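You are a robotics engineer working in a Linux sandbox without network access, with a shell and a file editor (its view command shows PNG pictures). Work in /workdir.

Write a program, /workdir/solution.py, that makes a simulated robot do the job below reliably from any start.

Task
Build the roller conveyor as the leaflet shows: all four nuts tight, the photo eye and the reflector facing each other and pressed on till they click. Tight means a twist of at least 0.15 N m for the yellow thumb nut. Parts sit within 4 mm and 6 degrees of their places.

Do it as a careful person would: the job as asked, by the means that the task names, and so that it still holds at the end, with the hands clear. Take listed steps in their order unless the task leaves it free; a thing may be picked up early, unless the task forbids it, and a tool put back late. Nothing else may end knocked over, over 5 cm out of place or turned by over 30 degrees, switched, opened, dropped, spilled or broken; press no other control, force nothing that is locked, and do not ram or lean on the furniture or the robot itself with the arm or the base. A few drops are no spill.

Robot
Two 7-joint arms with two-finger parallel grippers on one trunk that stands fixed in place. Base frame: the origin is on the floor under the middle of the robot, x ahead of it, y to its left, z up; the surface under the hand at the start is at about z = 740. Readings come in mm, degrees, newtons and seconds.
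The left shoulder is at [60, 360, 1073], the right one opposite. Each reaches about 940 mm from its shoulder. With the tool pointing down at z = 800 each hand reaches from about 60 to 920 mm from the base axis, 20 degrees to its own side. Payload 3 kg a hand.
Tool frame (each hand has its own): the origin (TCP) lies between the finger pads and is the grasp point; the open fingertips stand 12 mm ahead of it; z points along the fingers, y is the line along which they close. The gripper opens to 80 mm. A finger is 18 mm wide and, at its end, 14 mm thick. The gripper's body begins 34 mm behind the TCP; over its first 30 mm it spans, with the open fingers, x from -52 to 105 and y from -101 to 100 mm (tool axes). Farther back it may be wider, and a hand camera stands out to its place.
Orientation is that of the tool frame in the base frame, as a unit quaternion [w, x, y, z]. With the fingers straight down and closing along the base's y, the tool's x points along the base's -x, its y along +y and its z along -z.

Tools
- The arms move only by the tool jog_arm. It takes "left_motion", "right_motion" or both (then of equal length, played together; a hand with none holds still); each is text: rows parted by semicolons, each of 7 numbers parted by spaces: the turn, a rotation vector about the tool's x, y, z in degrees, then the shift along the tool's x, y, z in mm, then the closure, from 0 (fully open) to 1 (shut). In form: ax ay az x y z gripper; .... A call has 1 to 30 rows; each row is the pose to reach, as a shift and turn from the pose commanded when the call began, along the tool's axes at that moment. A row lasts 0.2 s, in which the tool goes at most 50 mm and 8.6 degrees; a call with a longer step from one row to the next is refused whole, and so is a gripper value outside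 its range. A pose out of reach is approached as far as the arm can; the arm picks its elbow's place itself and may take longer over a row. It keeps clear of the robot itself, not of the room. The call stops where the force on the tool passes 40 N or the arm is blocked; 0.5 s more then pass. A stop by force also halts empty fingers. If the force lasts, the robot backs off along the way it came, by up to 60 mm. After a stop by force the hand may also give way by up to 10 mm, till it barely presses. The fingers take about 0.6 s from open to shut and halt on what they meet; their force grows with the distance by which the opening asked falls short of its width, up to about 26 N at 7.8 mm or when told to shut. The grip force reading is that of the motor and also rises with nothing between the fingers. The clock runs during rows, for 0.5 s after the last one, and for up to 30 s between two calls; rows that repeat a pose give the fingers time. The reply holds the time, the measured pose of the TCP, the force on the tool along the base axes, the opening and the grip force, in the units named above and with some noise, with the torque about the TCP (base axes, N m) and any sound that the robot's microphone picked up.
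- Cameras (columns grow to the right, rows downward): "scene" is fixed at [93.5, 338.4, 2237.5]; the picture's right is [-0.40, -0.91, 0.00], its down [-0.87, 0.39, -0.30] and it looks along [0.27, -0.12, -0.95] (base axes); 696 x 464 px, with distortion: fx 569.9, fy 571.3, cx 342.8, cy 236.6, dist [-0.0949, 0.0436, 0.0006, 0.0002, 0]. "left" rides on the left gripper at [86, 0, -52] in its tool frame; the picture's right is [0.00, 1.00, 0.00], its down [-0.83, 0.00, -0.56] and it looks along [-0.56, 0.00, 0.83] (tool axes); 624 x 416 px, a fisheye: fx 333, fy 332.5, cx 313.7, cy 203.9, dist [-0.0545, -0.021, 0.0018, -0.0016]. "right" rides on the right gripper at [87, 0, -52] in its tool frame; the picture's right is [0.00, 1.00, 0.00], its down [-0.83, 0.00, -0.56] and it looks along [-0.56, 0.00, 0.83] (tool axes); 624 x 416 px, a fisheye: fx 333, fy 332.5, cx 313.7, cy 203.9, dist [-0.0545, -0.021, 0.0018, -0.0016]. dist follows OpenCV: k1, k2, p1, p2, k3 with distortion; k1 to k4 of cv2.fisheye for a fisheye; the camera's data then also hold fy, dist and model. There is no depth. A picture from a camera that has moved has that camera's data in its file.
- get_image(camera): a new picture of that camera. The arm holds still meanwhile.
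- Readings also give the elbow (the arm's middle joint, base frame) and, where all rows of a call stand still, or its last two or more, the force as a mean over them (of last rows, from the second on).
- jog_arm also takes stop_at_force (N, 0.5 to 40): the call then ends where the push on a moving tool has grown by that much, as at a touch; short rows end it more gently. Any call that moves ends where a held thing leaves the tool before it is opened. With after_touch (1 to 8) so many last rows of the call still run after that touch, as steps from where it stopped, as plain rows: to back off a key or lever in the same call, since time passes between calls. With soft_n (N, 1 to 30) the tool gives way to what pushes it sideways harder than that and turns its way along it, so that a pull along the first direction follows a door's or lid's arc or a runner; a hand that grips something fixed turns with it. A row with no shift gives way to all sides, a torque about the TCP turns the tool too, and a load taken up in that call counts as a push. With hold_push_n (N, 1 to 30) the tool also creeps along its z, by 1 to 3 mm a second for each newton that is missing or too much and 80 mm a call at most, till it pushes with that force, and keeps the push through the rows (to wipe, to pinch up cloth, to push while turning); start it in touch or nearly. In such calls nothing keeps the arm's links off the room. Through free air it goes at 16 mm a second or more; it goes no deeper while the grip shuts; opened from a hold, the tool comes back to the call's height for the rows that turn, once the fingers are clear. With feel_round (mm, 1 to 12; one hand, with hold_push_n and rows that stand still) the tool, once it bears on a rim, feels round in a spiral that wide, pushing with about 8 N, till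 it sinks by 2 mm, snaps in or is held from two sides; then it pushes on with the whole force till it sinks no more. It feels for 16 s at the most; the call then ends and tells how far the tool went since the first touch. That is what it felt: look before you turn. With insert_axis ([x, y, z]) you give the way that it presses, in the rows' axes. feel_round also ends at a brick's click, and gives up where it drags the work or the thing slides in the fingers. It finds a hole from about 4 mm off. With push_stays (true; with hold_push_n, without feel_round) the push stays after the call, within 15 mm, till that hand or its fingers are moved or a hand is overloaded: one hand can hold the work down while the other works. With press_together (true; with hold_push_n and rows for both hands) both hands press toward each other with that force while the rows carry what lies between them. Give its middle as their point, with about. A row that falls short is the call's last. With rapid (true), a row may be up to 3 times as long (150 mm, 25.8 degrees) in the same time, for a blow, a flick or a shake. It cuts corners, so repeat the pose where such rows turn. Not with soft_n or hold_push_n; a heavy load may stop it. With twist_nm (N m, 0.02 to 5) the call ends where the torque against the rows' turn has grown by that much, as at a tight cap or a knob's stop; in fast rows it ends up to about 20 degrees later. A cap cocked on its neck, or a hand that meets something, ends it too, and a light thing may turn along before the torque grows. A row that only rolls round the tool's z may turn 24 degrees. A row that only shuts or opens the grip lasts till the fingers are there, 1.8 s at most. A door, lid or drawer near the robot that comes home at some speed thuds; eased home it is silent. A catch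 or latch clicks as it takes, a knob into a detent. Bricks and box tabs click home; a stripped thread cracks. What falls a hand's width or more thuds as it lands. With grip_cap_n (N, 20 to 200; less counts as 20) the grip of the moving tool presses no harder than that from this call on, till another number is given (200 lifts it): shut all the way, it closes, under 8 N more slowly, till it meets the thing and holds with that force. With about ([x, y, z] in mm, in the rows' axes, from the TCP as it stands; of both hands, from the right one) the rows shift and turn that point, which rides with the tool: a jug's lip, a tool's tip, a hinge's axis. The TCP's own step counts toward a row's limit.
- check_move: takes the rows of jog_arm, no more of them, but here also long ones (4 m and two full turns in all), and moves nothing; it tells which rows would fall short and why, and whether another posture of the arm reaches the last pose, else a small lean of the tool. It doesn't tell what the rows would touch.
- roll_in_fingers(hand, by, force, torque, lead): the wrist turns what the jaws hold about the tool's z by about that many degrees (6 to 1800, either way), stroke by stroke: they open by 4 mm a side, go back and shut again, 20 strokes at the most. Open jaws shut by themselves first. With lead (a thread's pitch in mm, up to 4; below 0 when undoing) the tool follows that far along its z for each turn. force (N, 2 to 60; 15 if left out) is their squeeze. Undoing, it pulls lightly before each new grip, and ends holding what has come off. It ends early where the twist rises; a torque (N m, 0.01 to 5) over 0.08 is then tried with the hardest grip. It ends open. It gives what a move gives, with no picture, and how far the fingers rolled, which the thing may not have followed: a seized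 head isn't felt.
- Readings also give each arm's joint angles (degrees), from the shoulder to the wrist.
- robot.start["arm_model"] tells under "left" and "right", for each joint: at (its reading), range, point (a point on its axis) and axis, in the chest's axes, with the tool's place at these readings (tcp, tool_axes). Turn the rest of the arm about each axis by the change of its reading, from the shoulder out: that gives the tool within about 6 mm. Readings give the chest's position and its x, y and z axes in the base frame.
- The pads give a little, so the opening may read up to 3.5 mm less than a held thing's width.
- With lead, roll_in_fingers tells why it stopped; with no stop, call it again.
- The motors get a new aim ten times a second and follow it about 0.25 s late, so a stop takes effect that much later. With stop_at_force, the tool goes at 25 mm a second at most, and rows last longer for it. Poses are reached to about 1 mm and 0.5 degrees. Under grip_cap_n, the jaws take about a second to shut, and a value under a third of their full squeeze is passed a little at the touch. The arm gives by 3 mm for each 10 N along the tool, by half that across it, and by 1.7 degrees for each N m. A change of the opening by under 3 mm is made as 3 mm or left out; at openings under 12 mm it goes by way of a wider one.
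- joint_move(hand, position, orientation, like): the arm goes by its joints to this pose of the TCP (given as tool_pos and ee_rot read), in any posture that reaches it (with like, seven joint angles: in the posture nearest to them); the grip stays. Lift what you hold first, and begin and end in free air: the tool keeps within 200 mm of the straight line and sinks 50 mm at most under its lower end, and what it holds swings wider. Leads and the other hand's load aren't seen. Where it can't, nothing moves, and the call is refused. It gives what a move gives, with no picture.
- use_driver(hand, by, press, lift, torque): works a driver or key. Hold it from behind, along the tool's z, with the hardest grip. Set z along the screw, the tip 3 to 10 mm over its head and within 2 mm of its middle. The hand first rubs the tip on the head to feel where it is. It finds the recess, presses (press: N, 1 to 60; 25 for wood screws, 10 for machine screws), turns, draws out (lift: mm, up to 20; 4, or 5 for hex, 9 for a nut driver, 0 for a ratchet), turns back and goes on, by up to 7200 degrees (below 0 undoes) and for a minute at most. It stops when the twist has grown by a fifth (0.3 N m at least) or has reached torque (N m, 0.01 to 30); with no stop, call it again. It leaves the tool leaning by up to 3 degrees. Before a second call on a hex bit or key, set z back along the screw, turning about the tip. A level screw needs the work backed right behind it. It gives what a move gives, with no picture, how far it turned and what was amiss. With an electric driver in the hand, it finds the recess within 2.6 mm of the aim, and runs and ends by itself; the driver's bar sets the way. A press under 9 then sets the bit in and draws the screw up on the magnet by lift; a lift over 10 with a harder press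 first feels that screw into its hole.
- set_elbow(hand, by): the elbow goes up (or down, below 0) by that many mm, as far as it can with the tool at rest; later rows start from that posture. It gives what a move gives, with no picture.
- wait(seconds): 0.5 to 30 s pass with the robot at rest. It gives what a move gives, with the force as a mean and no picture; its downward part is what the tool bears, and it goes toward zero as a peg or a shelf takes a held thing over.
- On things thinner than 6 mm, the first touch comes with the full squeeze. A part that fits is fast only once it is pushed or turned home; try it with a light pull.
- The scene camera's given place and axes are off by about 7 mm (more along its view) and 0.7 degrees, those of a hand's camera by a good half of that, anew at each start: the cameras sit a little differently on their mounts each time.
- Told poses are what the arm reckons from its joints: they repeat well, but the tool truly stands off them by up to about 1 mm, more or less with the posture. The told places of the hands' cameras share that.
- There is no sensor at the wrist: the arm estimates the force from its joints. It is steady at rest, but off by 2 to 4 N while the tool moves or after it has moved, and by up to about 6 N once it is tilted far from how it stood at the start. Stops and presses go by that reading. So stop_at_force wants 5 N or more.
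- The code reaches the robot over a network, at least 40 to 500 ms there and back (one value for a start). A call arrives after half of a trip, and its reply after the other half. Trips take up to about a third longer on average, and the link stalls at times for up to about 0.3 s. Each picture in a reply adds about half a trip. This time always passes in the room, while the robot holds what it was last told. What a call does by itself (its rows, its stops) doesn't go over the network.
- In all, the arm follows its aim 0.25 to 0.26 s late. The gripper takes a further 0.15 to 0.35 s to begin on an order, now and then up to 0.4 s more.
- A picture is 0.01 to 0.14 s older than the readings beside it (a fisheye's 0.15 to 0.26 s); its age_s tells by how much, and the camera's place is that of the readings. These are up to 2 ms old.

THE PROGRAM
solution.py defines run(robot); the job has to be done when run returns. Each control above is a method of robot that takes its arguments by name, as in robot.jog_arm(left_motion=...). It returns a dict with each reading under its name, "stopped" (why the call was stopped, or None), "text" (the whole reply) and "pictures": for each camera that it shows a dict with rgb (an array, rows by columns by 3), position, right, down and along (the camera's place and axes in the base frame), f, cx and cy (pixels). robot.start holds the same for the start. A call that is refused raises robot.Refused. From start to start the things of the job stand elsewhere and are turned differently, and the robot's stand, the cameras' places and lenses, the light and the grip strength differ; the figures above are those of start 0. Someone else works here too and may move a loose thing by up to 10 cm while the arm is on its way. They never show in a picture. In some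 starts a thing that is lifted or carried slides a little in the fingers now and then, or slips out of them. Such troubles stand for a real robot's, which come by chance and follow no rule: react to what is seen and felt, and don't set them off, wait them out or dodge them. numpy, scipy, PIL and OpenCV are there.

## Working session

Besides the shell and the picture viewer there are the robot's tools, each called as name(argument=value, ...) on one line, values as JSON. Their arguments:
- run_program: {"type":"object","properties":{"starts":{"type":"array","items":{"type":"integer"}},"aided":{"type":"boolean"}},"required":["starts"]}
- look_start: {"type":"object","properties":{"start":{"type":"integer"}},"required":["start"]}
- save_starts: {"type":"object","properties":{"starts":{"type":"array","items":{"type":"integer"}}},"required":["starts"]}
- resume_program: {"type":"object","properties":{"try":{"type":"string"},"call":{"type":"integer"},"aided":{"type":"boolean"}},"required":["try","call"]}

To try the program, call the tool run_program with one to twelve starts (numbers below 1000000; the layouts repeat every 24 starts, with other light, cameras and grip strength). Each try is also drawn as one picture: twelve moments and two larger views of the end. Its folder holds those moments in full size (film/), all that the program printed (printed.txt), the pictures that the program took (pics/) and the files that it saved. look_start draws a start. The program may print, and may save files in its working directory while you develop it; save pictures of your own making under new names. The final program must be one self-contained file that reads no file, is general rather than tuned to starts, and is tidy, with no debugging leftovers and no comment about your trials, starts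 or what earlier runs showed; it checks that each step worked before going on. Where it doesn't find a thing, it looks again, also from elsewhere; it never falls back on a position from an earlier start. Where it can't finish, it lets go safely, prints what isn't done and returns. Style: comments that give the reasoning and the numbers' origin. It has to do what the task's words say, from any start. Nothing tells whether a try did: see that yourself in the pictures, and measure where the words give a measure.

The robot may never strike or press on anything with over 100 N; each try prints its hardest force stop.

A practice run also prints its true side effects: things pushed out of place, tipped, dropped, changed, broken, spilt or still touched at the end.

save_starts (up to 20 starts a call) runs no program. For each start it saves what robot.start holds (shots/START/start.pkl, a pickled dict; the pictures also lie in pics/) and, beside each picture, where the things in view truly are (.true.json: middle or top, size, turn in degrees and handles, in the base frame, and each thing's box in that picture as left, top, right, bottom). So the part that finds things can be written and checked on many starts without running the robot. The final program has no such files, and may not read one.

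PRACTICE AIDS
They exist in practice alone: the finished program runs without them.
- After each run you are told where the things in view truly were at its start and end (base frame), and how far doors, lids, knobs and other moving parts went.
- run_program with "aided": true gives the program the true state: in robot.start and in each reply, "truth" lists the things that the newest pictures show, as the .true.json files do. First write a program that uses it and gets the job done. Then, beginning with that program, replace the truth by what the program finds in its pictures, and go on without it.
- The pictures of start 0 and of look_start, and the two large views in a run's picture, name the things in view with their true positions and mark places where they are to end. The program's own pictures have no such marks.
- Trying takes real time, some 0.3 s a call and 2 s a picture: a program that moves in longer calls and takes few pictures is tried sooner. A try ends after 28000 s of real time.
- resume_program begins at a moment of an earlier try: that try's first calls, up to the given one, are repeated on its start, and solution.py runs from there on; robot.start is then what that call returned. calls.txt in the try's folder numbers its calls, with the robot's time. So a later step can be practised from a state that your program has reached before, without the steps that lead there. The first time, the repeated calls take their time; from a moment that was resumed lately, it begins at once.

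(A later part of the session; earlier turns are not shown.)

View /workdir/view/q.png

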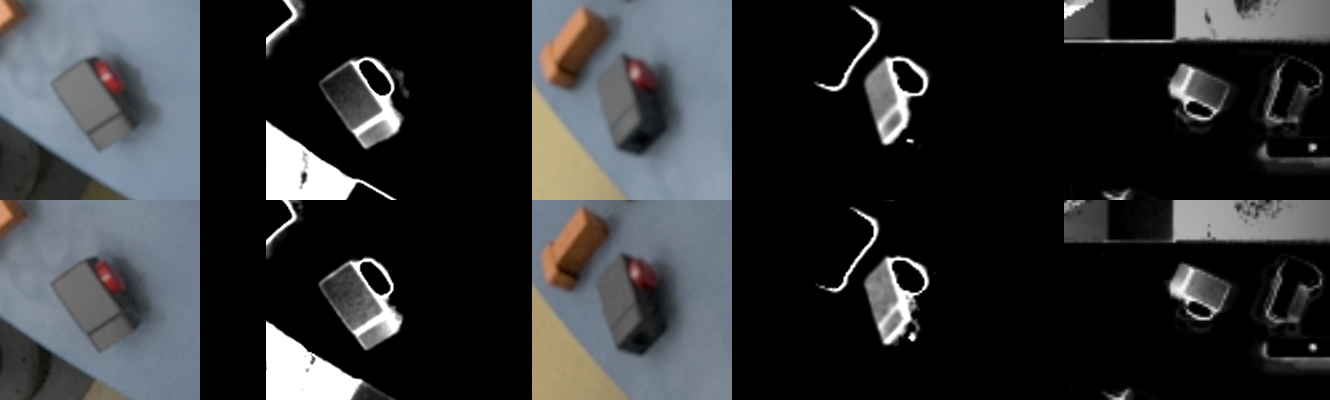

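```bash
cd /workdir; ls; wc -l src/*.py; cat src/55_search.py
```

```text
dev
pics
runs
shots
solution.py
src
src_bak_1400
src_bak_1730
src_bak_1930
start0
view
    16 src/00_about.py
    86 src/10_geometry.py
    13 src/15_sizes.py
   103 src/20_camera.py
   107 src/25_solids.py
    72 src/30_kin.py
   154 src/35_arm.py
   117 src/40_plate.py
   197 src/45_shapes.py
   126 src/50_parts.py
   181 src/55_search.py
   359 src/60_planner.py
    64 src/65_pilot.py
   243 src/70_lookout.py
   303 src/80_builder.py
  2141 total
class Chart:
    """The pictures laid over one another on a level, in the frame's axes, to search for outlines in."""
    STEP = 2.0

    def __init__(self, views, plate, level, xs, ys, screens):
        self.xs, self.ys = np.arange(*xs, self.STEP), np.arange(*ys, self.STEP)
        self.frame = pose((*plate[:2, 3], level), plate[:3, :3])
        points = sheet(self.frame, self.xs, self.ys)
        self.layers = []
        for view in views:
            toward = view.eye - points
            # A steep, near view shows a thing best and displaces its top least.
            weight = view.sees(points, screens) * (toward[..., 2] / norm(toward)) ** 6 * (400 / toward[..., 2]) ** 2
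            self.layers.append((view, view.project(points).astype(np.float32), weight.astype(np.float32)))
        self.weight = sum(layer[2] for layer in self.layers)

    def shows(self, *colours):
        """From 1 where one of the colours shows to -1 where none does; 0 where nothing was seen."""
        total = sum(weight * np.minimum(sum(view.shows(c, uv) for c in colours), 1) for view, uv, weight in self.layers)
        return (2 * total - self.weight) / (self.weight + 1e-3)

    def peaks(self, image, stencil, reach, yaws, least):
        """The poses at which stencil(x, y) fits the image, the best first."""
        grid = np.arange(-reach, reach + 1, self.STEP)
        best, turn = np.full(image.shape, -9, np.float32), np.zeros(image.shape)
        for yaw in yaws:
            kernel = stencil(*(sheet(np.eye(4), grid, grid) @ rot(Z, yaw)).transpose(2, 0, 1)[:2])
            score = cv2.filter2D(image, -1, kernel.astype(np.float32), borderType=cv2.BORDER_CONSTANT)
            turn[score > best] = yaw
            best = np.maximum(best, score)
        tops = np.argwhere((best == ndimage.maximum_filter(best, 9)) & (best > least))
        tops = sorted(map(tuple, tops), key=lambda k: -best[k])
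        return [self.frame @ pose((self.xs[i], self.ys[j], 0), rot(Z, turn[i, j])) for i, j in tops]


def patch(length, width):
    """A stencil for a patch of this size that stands apart; a perfect fit scores 1."""
    def stencil(x, y):
        out = np.maximum(np.abs(x) - length / 2, np.abs(y) - width / 2)
        inside, around = out < -1, (out > 3) & (out < 9)
        return 0.65 * inside / inside.sum() - 0.35 * around / around.sum()
    return stencil


def best_views(views, point, screens, count=3):
    def merit(view):
        toward = view.eye - point
        around = point + 14 * np.array([X, -X, Y, -Y, Z])
        return view.sees(around, screens).mean() ** 3 * (toward[2] / norm(toward)) ** 2 / norm(toward)
    ranked = sorted(((merit(view), i) for i, view in enumerate(views)), reverse=True)
    return [views[i] for m, i in ranked[:count] if m > 0.08 * ranked[0][0]]


def laid_flat(kind, T, slope=0.045):
    """The pose T set squarely on the bench or on a tray, or None if it leans or lies at another height."""
    up = max((T[:3, :3] @ rest[2] for rest in kind.rests), key=lambda up: up[2])
    for level in (BENCH, BENCH + 8):
        flat = kind.lying(rot(np.cross(up, Z), np.degrees(1)) @ T[:3, :3], *T[:2, 3], level)
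        if norm(up[:2]) < slope and abs(flat[2, 3] - T[2, 3]) < 3:
            return flat
    return None


def settled(kind, T):
    """How a thing comes to lie that is let go at the pose T."""
    flat = laid_flat(kind, unspun(kind, T), 0.3)
    return T if flat is None else flat


def unspun(kind, T):
    """A nut looks the same in any turn about its axis: this picks the one with its y level, as its grips assume."""
    return T @ pose(R=rot(Z, heading(-T[2, :3]))) if kind is NUT else T


def settle_on(kind, T, views, screens, doubt=4.0, trust=0.0):
    """Fits a loose thing near the pose T. Returns its pose and how well it shows there (0 to 1)."""
    axes = level_frame(T)[:3, :3]
    spin = 0 if kind is NUT and abs(T[2, 2]) > 0.9 else min(25 * doubt / np.abs(kind.corners).max(), 12)
    flat = laid_flat(kind, T)
    # Height and tilt show only in two views or more. A roller often has an end on a tray.
    if flat is None or kind in ROLLERS and len(views) > 1:
        free = 3 if len(views) > 1 else 0.5
        T, score = fit(kind.shape, T, views, [doubt, doubt, free, 0 if kind in ROLLERS else free, free, spin], axes, screens, trust)
        flat = laid_flat(kind, T)
        if flat is None:
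            return T, score
    return fit(kind.shape, flat, views, [doubt, doubt, 0.3, 0, 0, spin], axes, screens, trust)


def recognise(kind, spot, views, screens):
    """The best pose of this kind of thing at a spot that the chart suggests, and its score."""
    views = best_views(views, spot[:3, 3], screens)
    if not views:
        return spot, 0.0
    yaws = range(0, 360, 20) if kind in SENSORS else (0, 180) if kind is STOP else (0,)
    levels = (BENCH, BENCH + 8) if kind in ROLLERS else (BENCH,)
    guesses = [kind.lying(spot[:3, :3] @ rot(Z, yaw) @ rest, *spot[:2, 3], level)
               for rest in kind.rests for yaw in yaws for level in levels]
    if len(guesses) > 8:
        guesses = sorted(guesses, key=lambda T: -kind.shape.likeness(views[:2], T, screens, alone=True))[:8]
    fits = [settle_on(kind, T, views, screens) for T in guesses]
    return max(fits, key=lambda f: f[1] + 0.02 * (abs(f[0][2] @ np.r_[kind.rests[0][2], 0]) > 0.9))


def recognise_fallen(kind, spot, views, screens):
    """The same for a thing that may have fallen onto others, and so may lie at any height and slant."""
    views = best_views(views, spot[:3, 3], screens)
    if len(views) < 2:
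        return spot, 0.0
    # Its middle is near that of the space in which all views show its colour.
    grid = np.stack(np.meshgrid(*[np.arange(-36, 37, 3.0)] * 3), -1)
    votes = np.prod([view.shows(kind.colour, view.project(spot[:3, 3] + grid)) for view in views], 0)
    middle = spot[:3, 3] + np.average(grid, (0, 1, 2), votes * np.exp(-(norm(grid) / 30) ** 2) + 1e-9)
    dice, length = np.random.default_rng(0), np.ptp(kind.corners[:, 0])
    if length < 80:
        turns = Rotation.random(400, dice).as_matrix()
    else:       # the chart has told which way a long thing points, and one end is at most 40 mm over the other
        turns = [spot[:3, :3] @ rot(Y, np.degrees(slope / length)) @ R @ rest
                 for slope in range(-40, 41, 10) for R in END_FOR_END for rest in kind.rests]
    guesses = sorted((pose(middle, R) for R in turns), key=lambda T: -kind.shape.likeness(views, T, screens, alone=True))
    fits, turn = [], min(800 / length, 15)
    for T in guesses[:12]:
        for share in (1, 0.4):
            doubt = share * np.array([5, 5, 6, 0 if kind in ROLLERS else 15, turn, 0 if kind is NUT else turn])
            T, score = fit(kind.shape, T, views, doubt, T[:3, :3], screens)
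        fits.append((unspun(kind, T), score))
    return max(fits, key=lambda f: f[1])


def likely_spots(chart, kind, taken):
    """Where the chart shows a patch of this kind's size and colour, apart from the boxes that are taken."""
    length, width = np.abs(kind.rests[0] @ np.ptp(kind.corners, axis=0))[:2]
    length = 88 if kind is STOP or kind in ROLLERS else length      # without pins and tabs
    yaws = (0,) if kind is NUT else np.arange(0, 180, min(500 / length, 15))
    image, points = chart.shows(kind.colour), sheet(chart.frame, chart.xs, chart.ys)
    for B, half in taken.items:
        covered = (np.abs((points - B[:3, 3]) @ B[:3, :3]) < half + 3 + 20 * np.abs(B[2, :3])).all(-1)
        image[covered] = 0 if kind is TRAY else -0.3                # a tray may go on under the things
    return chart.peaks(image, patch(length, width), 2 * int(np.hypot(length, width) / 4) + 12, yaws, 0.3)


LEAFLET = Shape(block((0, 2), (-210.5, 210.5), (0, 297), WHITE))        # an A3 sheet, leaning back 28 degrees


def find_leaflet(chart, views, screens):
    """The leaflet's pose, by its lower edge: white behind it, and bench before it and beside it."""
    def stencil(x, y):
        inside = (np.abs(y) < 208) & (x > 1) & (x < 14)
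        around = ((np.abs(y) < 208) & (x < -1) & (x > -9)) | ((np.abs(np.abs(y) - 228) < 14) & (np.abs(x) < 14))
        return 0.5 * inside / inside.sum() - 0.5 * around / around.sum()

    fits = [fit(LEAFLET, pose((*spot[:2, 3], BENCH), spot[:3, :3] @ rot(Y, LEAFLET_LEAN)), views,
                [3, 6, 0, 0, 0.3, 1.2], screens=screens, trust=1)
            for spot in chart.peaks(chart.shows(WHITE, GREY), stencil, 246, np.arange(-35, 36, 1.0), 0.4)[:2]]
    T, score = max(fits, key=lambda f: f[1], default=(None, 0))
    return T if score > 0.7 else None


def read_leaflet(view, leaflet):
    """From the panel FROM ABOVE: the slots of the blue rollers, and the side (x) of the reflector's post.

    The panel draws the frame at 0.345 of its size, and its four yellow nuts serve as marks."""
    def on_panel(x, y, shift):
        drawn = np.stack(np.broadcast_arrays(0, 0.345 * y - 135.2, 0.345 * x + 46.7), -1)
        return apply(leaflet, drawn + shift)

    def colour_at(image, points):
        return view.sample(image, view.project(points)) * view.sees(points)

    shifts = np.array(list(product([0], np.arange(-12, 12.1, 0.5), np.arange(-8, 8.1, 0.5))))
    nuts = np.array([(x + a, y + b) for x in (-BAR_X, BAR_X) for y in STUD_Y for a, b in ((7, 0), (-7, 0), (0, 7), (0, -7))])
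    shade = shades(view.rgb) - view.neutral
    blueness = shade[..., 1] - shade[..., 0]
    marks = -colour_at(blueness, on_panel(*nuts.T, shifts[:, None])).clip(-1, 0).reshape(-1, 4, 4).mean(2)
    k = marks.sum(1).argmax()
    slots = colour_at(blueness, on_panel(np.arange(-30, 31, 5.0), SLOT_Y[:, None], shifts[k])).mean(1)
    posts = colour_at(blueness, on_panel(np.array([[-POST_X], [POST_X]]), POST_Y + np.arange(-6, 7, 3.0), shifts[k])).mean(1)
    order = np.argsort(-slots)
    if marks[k].min() < 0.25 or slots[order[1]] - slots[order[2]] < 0.25 or abs(posts[0] - posts[1]) < 0.3:
        return None
    return sorted(order[:2]), 1 if posts[1] < posts[0] else -1
```

```bash
cd /workdir; cat src/70_lookout.py
```

```text
class Lookout:
    """Keeps the site up to date by the hand cameras."""

    def __init__(self, site, arms, planner, pilot):
        self.site, self.arms, self.planner, self.pilot = site, arms, planner, pilot
        self.dice = np.random.default_rng(0)

    def look_from(self, arm, place, yaw, pitch):
        """A picture with the hand at this place, or as much nearer to its shoulder as its reach asks."""
        back = unit((arm.kin.shoulder - place) * (1, 1, 0))
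        poses = np.array([pose(place + d * back, hand_down(yaw, pitch)) for d in range(0, 161, 20)])
        self.pilot.travel(arm, poses[np.argmax(self.planner.effort(arm, poses) < 4)])
        return arm.look()

    def look_at(self, point, earlier=(), distance=270.0, facing=Z):
        """A picture of a point from as near the direction `facing` as may be, and unlike the earlier ones."""
        site, choices = self.site, []
        turns = np.array([pose(R=hand_down(yaw, pitch) @ rot(X, side))
                          for yaw in range(-150, 181, 30) for pitch in (-27, -14, 0, 14) for side in (-16, 0, 16)])
        sight = rot(Y, -27) @ Z             # the clear middle of the picture, between its rim and the fingers
        toward = -turns[:, :3, :3] @ sight
        cost = (np.degrees(np.arccos(np.clip(toward @ facing, -1, 1))) / 20) ** 2
        for view in earlier:
            cost += 12 * np.exp(-(norm(toward - unit(view.eye - point)) / 0.3) ** 2)
        around = point + 15 * np.array([X, -X, Y, -Y]) + 10 * Z
        screens = (site.frame + site.tall + all_boxes(site.mounted)).near(point, distance)
        cost += [10 * screens.hide(point + distance * d, around).mean() for d in toward]
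        for arm in self.arms:
            poses = pose(point) @ turns @ pose(-arm.mount[:3, 3] - distance * sight)
            free = np.flatnonzero(hand_boxes(80).clearance(poses, site.obstacles(), 30.0) > 25) if not arm.load else []
            # Turning the hand and calling on the other arm take time.
            way = norm(poses[free, :3, 0] - arm.T[:3, 0]) / 3 + (apart(arm.T, PARK[arm.side])[0] < 10)
            choices += zip(cost[free] + way + self.planner.effort(arm, poses[free]), poses[free], [arm] * len(free))
        cost, T, arm = min(choices, key=lambda choice: choice[0], default=(np.inf, None, None))
        if not np.isfinite(cost):
            return []
        self.pilot.travel(arm, T)
        if arm.width < 70:
            arm.fingers(80)
        return [arm.look()]

    def take_bearings(self):
        """Finds the frame, the bench and the leaflet, sets the cameras right, and reads the leaflet."""
        site, views = self.site, []
        self.pilot.park(*self.arms)
        site.plate = self.find_frame()
        site.tall = Boxes([box((160, 500), (-500, 500), (-PLATE_LEVEL, 255))]).moved(site.plate)
        x, y, _ = site.plate[:3, 3]
        for arm, side in zip(self.arms, (1, -1)):
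            self.calibrate(arm, side)
            views += [self.look_from(arm, *spot) for spot in (((x - 70, y, 970), 0, -3), ((x + 70, y + 300 * side, 1090), 0, -8),
                                                             ((390, y + 300 * side, 1080), 0, -25))]
        site.frame = frame_boxes().moved(site.plate)
        self.measure_bench(views)
        for place in ((0, 0), (-60, 150), (-60, -150)):
            leaflet = find_leaflet(Chart(views, site.plate, BENCH, (60, 340), (-420, 420), site.frame), views, site.frame)
            if leaflet is not None:
                break
            views.append(self.look_from(self.arms[int(place[1] < 0)], (x + place[0], y + place[1], 1050), 0, 0))
        else:
            raise Setback("the leaflet was not found")
        site.tall = leaflet_boxes(leaflet)
        panel, tries = apply(leaflet, (-20, -135, 47)), []
        for _ in range(4):
            tries += self.look_at(panel, tries, 260, unit(Z - 0.7 * leaflet[:3, 0]))
            reading = tries and read_leaflet(tries[-1], leaflet)
            if reading:
                site.steps = leaflet_steps(*reading)
                return
        raise Setback("the leaflet could not be read")

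    def find_frame(self):
        for place in ((620, 0), (480, 0), (560, 250), (560, -250)):
            plate, score = find_plate(self.look_from(self.arms[int(place[1] < 0)], (*place, 1080), 0, -18))
            if score > 0.3:
                return pose(plate[:3, 3], rot(Z, heading(plate[:3, 0])))
        raise Setback("the frame was not found")

    def calibrate(self, arm, side):
        """Sights the plate from five turns of the hand: it seems to wander by the camera's error on its mount."""
        site, views, seen = self.site, [], []
        for ahead, yaw, pitch in ((20, 0, -22), (-40, -70, 0), (-40, 0, 0), (-40, 70, 0), (-112, 0, 18),
                                  (-20, -35, -12), (-20, 35, -12), (-70, 0, 8)):
            view = self.look_from(arm, (site.plate[0, 3] + ahead, site.plate[1, 3] + 20 * side, 945), yaw, pitch)
            plate, score = find_plate(view)
            views.append(view)
            if score > 0.3 and apart(plate, site.plate)[0] < 25:
                seen.append((view.T, plate))
            if len(seen) >= 4 and len(views) >= 5:
                break
        else:
            raise Setback(f"the {arm.side} camera does not show the plate")
        for _ in range(2):
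            plate, error = fit_mount(seen)
            arm.mount = arm.mount @ error
            for view in views:
                view.T = view.T @ error
            seen = [(view.T, T) for view in views for T in [register(view, plate)[0]] if T is not None] or seen
        arm.neutral = camera_shade(views, plate)
        if arm is self.arms[0]:
            site.plate = pose((*plate[:2, 3], BENCH + PLATE_LEVEL), plate[:3, :3])
        offset = site.plate[:3, 3] - plate[:3, 3]
        arm.bias, arm.T, arm.aim = arm.bias + offset, shifted(arm.T, offset), shifted(arm.aim, offset)

    def measure_bench(self, views):
        """The blue top's outline. Walls rise behind it and on its right; on its left stands another bench."""
        site = self.site
        chart = Chart(views, site.plate, BENCH, (-450, 560), (-760, 760), site.frame)
        blue = ndimage.binary_opening(chart.shows(BENCH_BLUE) > 0.2, iterations=3)
        (near, far), (right, left) = (axis[blue.sum(k) > 40][[0, -1]] for axis, k in ((chart.xs, 1), (chart.ys, 0)))
        site.bench = chart.frame @ pose(((near + far) / 2, (right + left) / 2, 0)), np.array([far - near, left - right, 0]) / 2
        site.walls = Boxes([box((far - 12, far + 200), (right, left), (0, 1200)),
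                            box((near - 600, far), (right - 200, right + 12), (0, 1200)),
                            box((near, far), (left + 70, left + 200), (0, 250))]).moved(chart.frame)

    def take_stock(self, shift=(0, 0)):
        """Goes over the whole bench in strips, and adds the things that are not yet known."""
        site, views = self.site, []
        T, half = site.bench
        for strip, y in enumerate(np.linspace(half[1] - 125, 125 - half[1], 5)):
            for x in np.arange(110 - half[0], half[0] - 100, 215)[::(-1) ** strip]:
                point = apply(T, (x + shift[0], y + shift[1], 10))
                while site.tall.gap(point) < 25:            # draw back into the lane before the leaflet
                    point = point - 15 * T[:3, 0]
                views += self.look_at(point)
        self.add_things(views, T[:3, 3], half)

    def add_things(self, views, middle, half, level=13):
        """Searches the pictures for the missing things, at a level over the bench and within half sizes of a middle."""
        site = self.site
        x, y, _ = apply(inv(site.plate), middle)
        screens = site.frame + site.tall + all_boxes(site.mounted)
        chart = Chart(views, site.plate, BENCH + level, (x - half[0], x + half[0]), (y - half[1], y + half[1]), screens)
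        for kind in [kind for kind, count in site.missing().items() if count]:
            parts = all_boxes(t for t in site.loose if t.kind is not TRAY)
            taken = parts + all_boxes(t for t in site.mounted if t.kind is kind)
            spots = (spot for spot in likely_spots(chart, kind, taken) if site.has_room(kind, shifted(spot, -5 * Z)))
            for spot in islice(spots, 2 * site.missing()[kind] + 4):
                if site.missing()[kind]:
                    self.admit(kind, spot, views, screens + parts if kind is TRAY else screens)

    def admit(self, kind, spot, views, screens):
        """Notes the thing that shows at a spot. A faint or slanted find has to show well in closer pictures too."""
        T, score = self.identify(kind, spot, views, screens)
        if 0.55 < score < 0.72 or score > 0.55 and self.site.lost and laid_flat(kind, T) is None:
            closer = []
            for _ in range(3 if self.site.lost else 2):
                closer += self.look_at(T[:3, 3], best_views(views, T[:3, 3], screens, 1) + closer, 230)
            T, score = self.identify(kind, level_frame(T), closer, screens)
        if score > 0.7:
            self.site.note(Thing(kind, T))

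    def identify(self, kind, spot, views, screens):
        """The pose that a thing of this kind has at a spot, among those in which it can lie, and its score."""
        site = self.site
        T, score = recognise(kind, spot, views, screens)
        if not site.has_room(kind, T) or kind.shape.boxes.clearance(T[None], site.frame)[0] < -6:
            score = 0.0
        if score < 0.8 and any(thing.kind is kind for thing in site.lost):
            fallen, merit = recognise_fallen(kind, spot, views, screens)
            # It has to rest on something, or in a slot. With its freedom this fit also finds more where there is nothing.
            if abs(kind.shape.boxes.clearance(fallen[None], site.things() + GROUND)[0] + 2) < 12 and merit - 0.06 > score:
                return fallen, merit - 0.06
        return T, score

    def search(self):
        """Looks for the things that have gone: from above their last places, from round about, and on the frame."""
        site = self.site
        for thing in [thing for thing in site.lost if not thing.sought]:
            thing.sought, views = True, []
            for reach, angle in ((0, 0), (0, 0), (130, 0), (130, 90), (130, 180), (130, 270)):
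                point = np.r_[thing.T[:2, 3], BENCH + 10] + rot(Z, angle) @ X * reach
                if thing in site.lost and site.inset(point) > -40:
                    views += self.look_at(point, views if not reach else ())
                    if len(views) > 1:
                        self.add_things(views, thing.T[:3, 3], (300, 300))
            if thing in site.lost and site.frame.gap(thing.T[:3, 3]) < 250:
                views = [view for y in (120, 40, -40, -120) for view in self.look_at(apply(site.plate, (0, y, BAR_TOP)))]
                for level in (85, 55, 25) if views else ():     # on the rollers, among them, and under them
                    self.add_things(views, site.plate[:3, 3], (130, 210), level)

    def refresh(self, views, spot, reach, wanted=None):
        """Fits anew the loose things round a spot, and strikes off those that are gone or have plainly moved.

        The one that is wanted next has to fit; for the others it will do that their colours show."""
        site = self.site
        for thing in [t for t in site.loose if t.boxes().gap(spot) < reach and not any(t is arm.load for arm in self.arms)]:
            kind, screens = thing.kind, site.things(thing, *(t for t in site.loose if t.kind is TRAY))
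            if kind.shape.exposure(views[-1], thing.T, screens) < 0.35:
                continue
            shows = kind.shape.likeness(views[-1:], thing.T, screens, shaded=True) > 0.5
            T, score = settle_on(kind, thing.T, views, screens, 2.0, 0.4)
            if score < 0.72 or len(views) > 1 and not shows:
                T, score = settle_on(kind, thing.T, views[-1:], screens, 6.0, 0.4)
            if score > 0.62 and apart(T, thing.T)[0] < 8:
                thing.T = T
            elif kind is not TRAY and (score > 0.62 or not shows or thing is wanted):
                site.strike_off(thing)

    def review(self, spot):
        """Checks the things round a spot where something unforeseen has happened."""
        views = self.look_at(np.r_[spot[:2], BENCH + 10])
        if views:
            self.refresh(views, spot, 170)

    def sight_load(self, arm, view):
        """Fits the held thing, if it shows. The pads centre and square it, but between them it may slide or turn."""
        near, far = (fit(arm.load.kind.shape, view.tool @ arm.grip, [view], [slide, 0.4, slide, 0.2, turn, 0.3],
                         view.tool[:3, :3], trust=0.6) for slide, turn in ((0.8, 0.7), (4, 6)))
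        T, score = far if far[1] > near[1] + 0.05 else near
        if score > 0.55:
            arm.grip = inv(view.tool) @ T
        return score > 0.55

    def sight_frame(self, view, otherwise):
        """The frame as it stands to the hand in this posture, with the arm's own error in it."""
        plate, _ = register(view, self.site.plate)
        return plate if plate is not None and apart(plate, self.site.plate)[0] < 5 else otherwise

    def sight_seat(self, thing, views):
        """Where a part that should be in its seat truly lies, and how well it shows there."""
        kind, screens = thing.kind, self.site.things(thing)
        doubt = [2, 2, 2, 0 if kind in ROLLERS else 2, 3, 0 if kind is NUT else 3]
        return fit(kind.shape, thing.T, views, doubt, thing.T[:3, :3], screens, 0.3)

    def check_seat(self, thing, views):
        """Makes sure that a mounted part sits within the task's 4 mm and 6 degrees, less the doubt of a picture.

        If it doesn't seem so even from two more sides, it counts as loose again."""
        site = self.site
        for more in range(3):
            if more or not views:
                views = views + self.look_at(thing.T[:3, 3], views, 220)
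            T, score = self.sight_seat(thing, views)
            shift, turn = apart(T, thing.T)
            if score > 0.6 and shift < 3 and turn < 4:
                return
        site.mounted.remove(thing)
        site.loose.append(thing)
        thing.T = T
        if score < 0.6:
            site.strike_off(thing)
        raise Setback(f"the {thing.kind.name} does not sit in its place")
```

```bash
cd /workdir; cat src/80_builder.py
```

```text
class Builder:
    """Takes the parts to their seats in the leaflet's order, and checks each before the next."""

    def __init__(self, robot):
        self.site = Site()
        self.arms = [Arm(robot, side) for side in ("left", "right")]
        self.planner = Planner(self.site, self.arms)
        self.pilot = Pilot(self.site, self.arms)
        self.lookout = Lookout(self.site, self.arms, self.planner, self.pilot)

    def close_in(self, move, hand, opening):
        """Brings the hand over its pose at a thing, with two looks on the way. Returns that pose, corrected."""
        arm, thing, planned, views = move.arm, move.thing, move.thing.T, []
        self.pilot.travel(arm, shifted(hand, 110 * Z))
        arm.fingers(opening)
        for height, reach, wanted in ((110, 130, thing), (40, 45, None)):      # at 40 mm it lies in the hand's shade
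            if views:
                arm.move(shifted(thing.T @ inv(planned) @ hand, height * Z))
            views.append(arm.look())
            self.lookout.refresh(views, hand[:3, 3], reach + thing.boxes().gap(hand[:3, 3]), wanted)
            shift, turn = apart(thing.T @ inv(planned) @ hand, hand)
            if thing not in self.site.loose or shift > 10 or turn > 10:
                raise Setback(f"the {thing.kind.name} does not lie as it did")
        return thing.T @ inv(planned) @ hand

    @staticmethod
    def descend(arm, hand, room):
        """The last stretch down beside a thing: as exact as the room asks, and ended by a light touch."""
        arm.settle(shifted(hand, 25 * Z), np.clip(room / 3, 0.4, 1.0))
        if arm.lower(hand[2, 3], 8, 20) and arm.T[2, 3] > hand[2, 3] + 1.5:
            arm.move(shifted(arm.aim, 30 * Z))
            raise Setback(f"the {arm.side} fingers met something on their way down")

    def widest(self, thing, hand, width, least, most):
        """The opening that leaves the fingers as much room to the part as to its neighbours, and that room."""
        obstacles, openings = self.site.obstacles(thing), np.arange(width + least, min(width + most, 80) + 1, 1.0)
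        rooms = [min(hand_boxes(o).clearance(hand[None], obstacles, 12.0)[0], (o - width) / 2) for o in openings]
        return openings[np.argmax(rooms)], max(rooms)

    def pick(self, move):
        arm, thing = move.arm, move.thing
        grip = inv(move.take) @ thing.T
        opening, _ = self.widest(thing, move.take, move.width, 4, 22)
        hand = self.close_in(move, move.take, opening)
        better, room = self.widest(thing, hand, move.width, 4, 22)
        if room < 0.7:
            raise Setback(f"there is no room for the fingers at the {thing.kind.name}")
        if abs(better - opening) >= 3:          # the gripper makes no smaller steps
            arm.fingers(better)
        self.descend(arm, hand, room)
        arm.fingers(0)
        if not -3 < arm.width - move.width < 2:
            width = arm.width
            arm.fingers(max(better, width + 4))
            raise Setback(f"the fingers closed to {width} mm and not on the {thing.kind.name}")
        arm.load, arm.grip = thing, shifted(grip, (inv(arm.T) @ thing.T - grip)[:3, 3] * (1, 0, 1))

    def carry(self, arm, hand):
        arm.move(shifted(arm.aim, 20 * Z), 50)      # slowly while it is among its neighbours
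        self.pilot.travel(arm, hand)

    def release(self, arm):
        """Opens the fingers as far as there is room, and draws them off along their pads."""
        opening, _ = self.widest(arm.load, arm.T, arm.width + 1, 2.5, 12)
        arm.load = None
        arm.fingers(opening)
        across = arm.aim[:3, 1]
        arm.move(shifted(arm.aim, 15 * unit(Z - across[2] * across)), 40)
        arm.move(shifted(arm.aim, 45 * Z))

    def put_down(self, arm, target):
        """Sets the load on the bench by touch, and looks how it has come to lie."""
        thing = arm.load
        self.carry(arm, shifted(target @ inv(arm.grip), 45 * Z))
        seen = self.lookout.sight_load(arm, arm.look())
        hand = target @ inv(arm.grip)
        arm.move(shifted(hand, 40 * Z), 50)
        arm.lower(hand[2, 3] - 2, 6)
        if seen and arm.T[2, 3] > hand[2, 3] + 5 and thing.misses < 6:
            arm.move(shifted(arm.aim, 30 * Z))
            raise Setback(f"something lies where the {thing.kind.name} was to go")
        thing.T = settled(thing.kind, target)
        self.release(arm)
        self.lookout.refresh([arm.look()], target[:3, 3], 10)

    def hand_over(self, giver, held, hand):
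        """Holds the load out at one pose for the other hand to take at the other, and to set upright on the bench."""
        taker, = (arm for arm in self.arms if arm is not giver)
        width = giver.load.kind.widths[0]
        self.carry(giver, held)
        back = pose((0, 0, -170))       # from this far the hands have room to turn
        self.pilot.fly(taker, hand @ back)
        taker.fingers(width + 14)
        try:
            taker.move(hand @ pose((0, 0, -30)))
            taker.move(hand, stop_at_force=10)
            taker.fingers(0)
            if abs(taker.width - width) > 3:
                taker.fingers(width + 14)
                raise Setback(f"the other hand has not got the {giver.load.kind.name}")
            taker.load, taker.grip, giver.load = giver.load, inv(taker.T) @ giver.T @ giver.grip, None
            giver.fingers(giver.width + 12)
        finally:
            empty = giver if taker.load else taker
            empty.move(empty.aim @ back)
        self.pilot.park(giver)
        self.put_down(taker, self.planner.resting_place(taker))

    def push(self, move):
        """Slides a thing along the bench with the shut fingers."""
        arm, thing = move.arm, move.thing
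        start = self.close_in(move, move.start, 0)
        stroke = start[:3, :3] @ move.start[:3, :3].T @ move.stroke
        path = np.array([shifted(start, share * stroke) for share in np.linspace(0, 1, 9)])
        room = hand_boxes(0).clearance(path, self.site.obstacles(thing), 3.0).min()
        if room < 0.3:
            raise Setback(f"there is no room to push the {thing.kind.name}")
        self.descend(arm, start, room)
        stopped = arm.glide(shifted(arm.aim, stroke), 20, stop_at_force=10)
        way = unit(stroke)
        thing.T = shifted(thing.T, max((arm.T - start)[:3, 3] @ way - 3, 0) * way)
        arm.move(shifted(arm.aim, -2 * way + 2 * Z), 20)
        arm.move(shifted(arm.aim, 90 * Z))
        self.lookout.refresh([arm.look()], thing.T[:3, 3], 90)
        if stopped:
            raise Setback(f"the {thing.kind.name} does not slide freely")

    def mount(self, arm, target, seat):
        """Gets the held part into its seat and checks it there."""
        site, thing = self.site, arm.load
        hand = target @ inv(arm.grip)
        # A part that was left in or on its seat needs only to be pressed or screwed home.
        if apart(arm.T, shifted(hand, 3 * Z))[0] > 7 or not self.engage(arm, hand):
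            self.offer(arm, target)
        tight = thing.kind is not NUT or self.tighten(arm)
        thing.T = site.plate @ seat
        site.loose.remove(thing)
        site.mounted.append(thing)
        self.release(arm)
        if not tight:
            raise GivenUp("a nut does not get tight")
        self.lookout.check_seat(thing, [arm.look()])

    def offer(self, arm, target):
        """Carries the held part over its seat and lowers it in, with frame and part sighted in one picture."""
        kind, plate = arm.load.kind, self.site.plate
        place = inv(plate) @ target
        self.carry(arm, shifted(target @ inv(arm.grip), (kind.rise + 45) * Z))
        # The picture leaves most doubt along the hand's x, which is near its line of sight.
        for aside in ((0, 0), (0, 0), (1, 0), (-1, 0), (0, 0.8), (0, -0.8), (2, 0), (-2, 0)):
            view = arm.look()
            plate = self.lookout.sight_frame(view, plate)
            if not self.lookout.sight_load(arm, view):
                raise Setback(f"the {kind.name} is not in the fingers as it should be")
            hand = plate @ place @ inv(arm.grip)
            hand = shifted(hand, level_frame(hand)[:3, :2] @ aside)
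            arm.settle(shifted(hand, kind.rise * Z), 0.35)
            if self.engage(arm, hand):
                return
            arm.move(shifted(arm.aim, kind.rise * Z), 30)
            arm.move(shifted(hand, (kind.rise + 45) * Z))
        raise Setback(f"the {kind.name} does not go into its seat")

    @staticmethod
    def engage(arm, hand):
        """Goes down till the part bears. Tells whether it is deep enough, has clicked or has caught its thread."""
        kind = arm.load.kind
        arm.lower(hand[2, 3] - kind.push / 3, kind.push, 10)        # the arm gives 3 mm for 10 N
        if kind in SENSORS and 4 < arm.T[2, 3] - hand[2, 3] < 11:   # on the top of its post, 8 mm over the seat
            arm.feel_in(kind.push + 5)
        if kind is NUT and arm.T[2, 3] < hand[2, 3] + 12:           # a nut meets its stud 6.5 mm over the rail
            arm.glide(arm.turned(90), 200, hold_push_n=4)
            arm.resync()
            return arm.is_held_fast()
        if kind not in SENSORS:
            return arm.T[2, 3] < hand[2, 3] + 2.5
        for force in (20, 26):
            if "snap" not in arm.heard and arm.T[2, 3] < hand[2, 3] + 5:
                arm.lower(arm.aim[2, 3] - force / 3, force, 8)
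        return "snap" in arm.heard

    @staticmethod
    def tighten(arm):
        """Runs the nut down its six turns, 900 degrees to a call, and wrings it till it takes more than the task asks."""
        for call in range(8):
            stopped = arm.roll(1800 if call < 2 else 400)
            if arm.width < 5:
                return False
            # The roll's own stop goes by a noisy reading and may leave less than the 0.15 N m.
            if (stopped or call >= 2) and arm.wring() > 0.18:
                return True
        return False

    def recover(self):
        """After a setback: puts down what a hand still holds, and finds anew the things that were concerned."""
        site = self.site
        for arm in self.arms:
            if arm.load and arm.width < 5:
                arm.load.T, arm.load = arm.T, None
            if arm.load:
                with self.attempt(arm.load):
                    self.put_down(arm, self.planner.resting_place(arm))
        while site.doubts:
            thing, spot = site.doubts.pop()
            if thing in site.loose:
                site.strike_off(thing)
            self.lookout.review(spot)
        self.lookout.search()

    @contextmanager
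    def attempt(self, thing):
        """Notes a setback against the thing and the place where it was."""
        spot = thing.T[:3, 3]
        try:
            yield
        except Setback:
            thing.misses += 1
            self.site.doubts = [(thing, spot)]
            raise

    def perform(self, move, seat=None):
        with self.attempt(move.thing):
            if isinstance(move, Push):
                return self.push(move)
            self.pick(move)
            if isinstance(move, Handover):
                self.hand_over(move.arm, *move.hands)
            elif seat is None:
                self.put_down(move.arm, move.target)
            else:
                self.mount(move.arm, move.target, seat)

    def fill(self, kind, seat, seats):
        """Gets a part of this kind into the seat, one of the seats of a step, whatever has to be moved first."""
        site, planner, precautions, searches = self.site, self.planner, 4 * (seat is seats[0]), 3
        for _ in range(24):
            try:
                self.recover()
                seated = site.occupant(seat)
                if seated:          # the setback came after the part was let go
                    return self.lookout.check_seat(seated, [])
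                things = [thing for thing in site.loose if thing.kind is kind]
                if not things and not searches:
                    raise GivenUp(f"no {kind.name} is to be seen")
                if not things:
                    searches -= 1
                    self.lookout.take_stock(planner.dice.uniform(-60, 60, 2))
                    continue
                move, mounts = precautions and planner.precaution(kind, seats), False
                precautions = precautions - 1 if move else 0
                if not move:
                    move, mounts = planner.next_move(things, seat)
                move = move or planner.make_room(things)
                if not move:
                    raise GivenUp(f"no {kind.name} can be reached")
                self.perform(move, seat if mounts else None)
                if mounts:
                    return
            except Setback as setback:
                print("Trying again:", setback)
        raise GivenUp(f"the {kind.name} could not be mounted")

    def build(self):
        persist(self.lookout.take_bearings)
        persist(self.lookout.take_stock)
        for task in self.site.empty_seats():
            self.fill(*task)

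    def stand_down(self):
        """Puts down what a hand still holds, if need be just where it is, and takes both hands away."""
        for arm in self.arms:
            with suppress(GivenUp):
                persist(lambda: arm.load and self.put_down(arm, self.planner.resting_place(arm)))
            if arm.load:
                with suppress(Setback):
                    arm.lower(BENCH, 6)
                    self.release(arm)
        with suppress(GivenUp):
            persist(lambda: self.pilot.park(*self.arms))


def persist(step):
    """Tries a step up to three times."""
    for _ in range(3):
        try:
            return step()
        except Setback as setback:
            reason = str(setback)
            print("Trying again:", reason)
    raise GivenUp(reason)


def run(robot):
    builder = Builder(robot)
    try:
        builder.build()
        print("The conveyor is built.")
    except GivenUp as reason:
        site = builder.site
        left = Counter(kind.name for kind, _, _ in site.empty_seats()) if site.steps else {kind.name: kind.count for kind in PARTS}
        print(f"Not finished: {reason}. Not mounted:", ", ".join(f"{n} x {name}" for name, n in left.items()) or "nothing")
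    finally:
        builder.stand_down()
```

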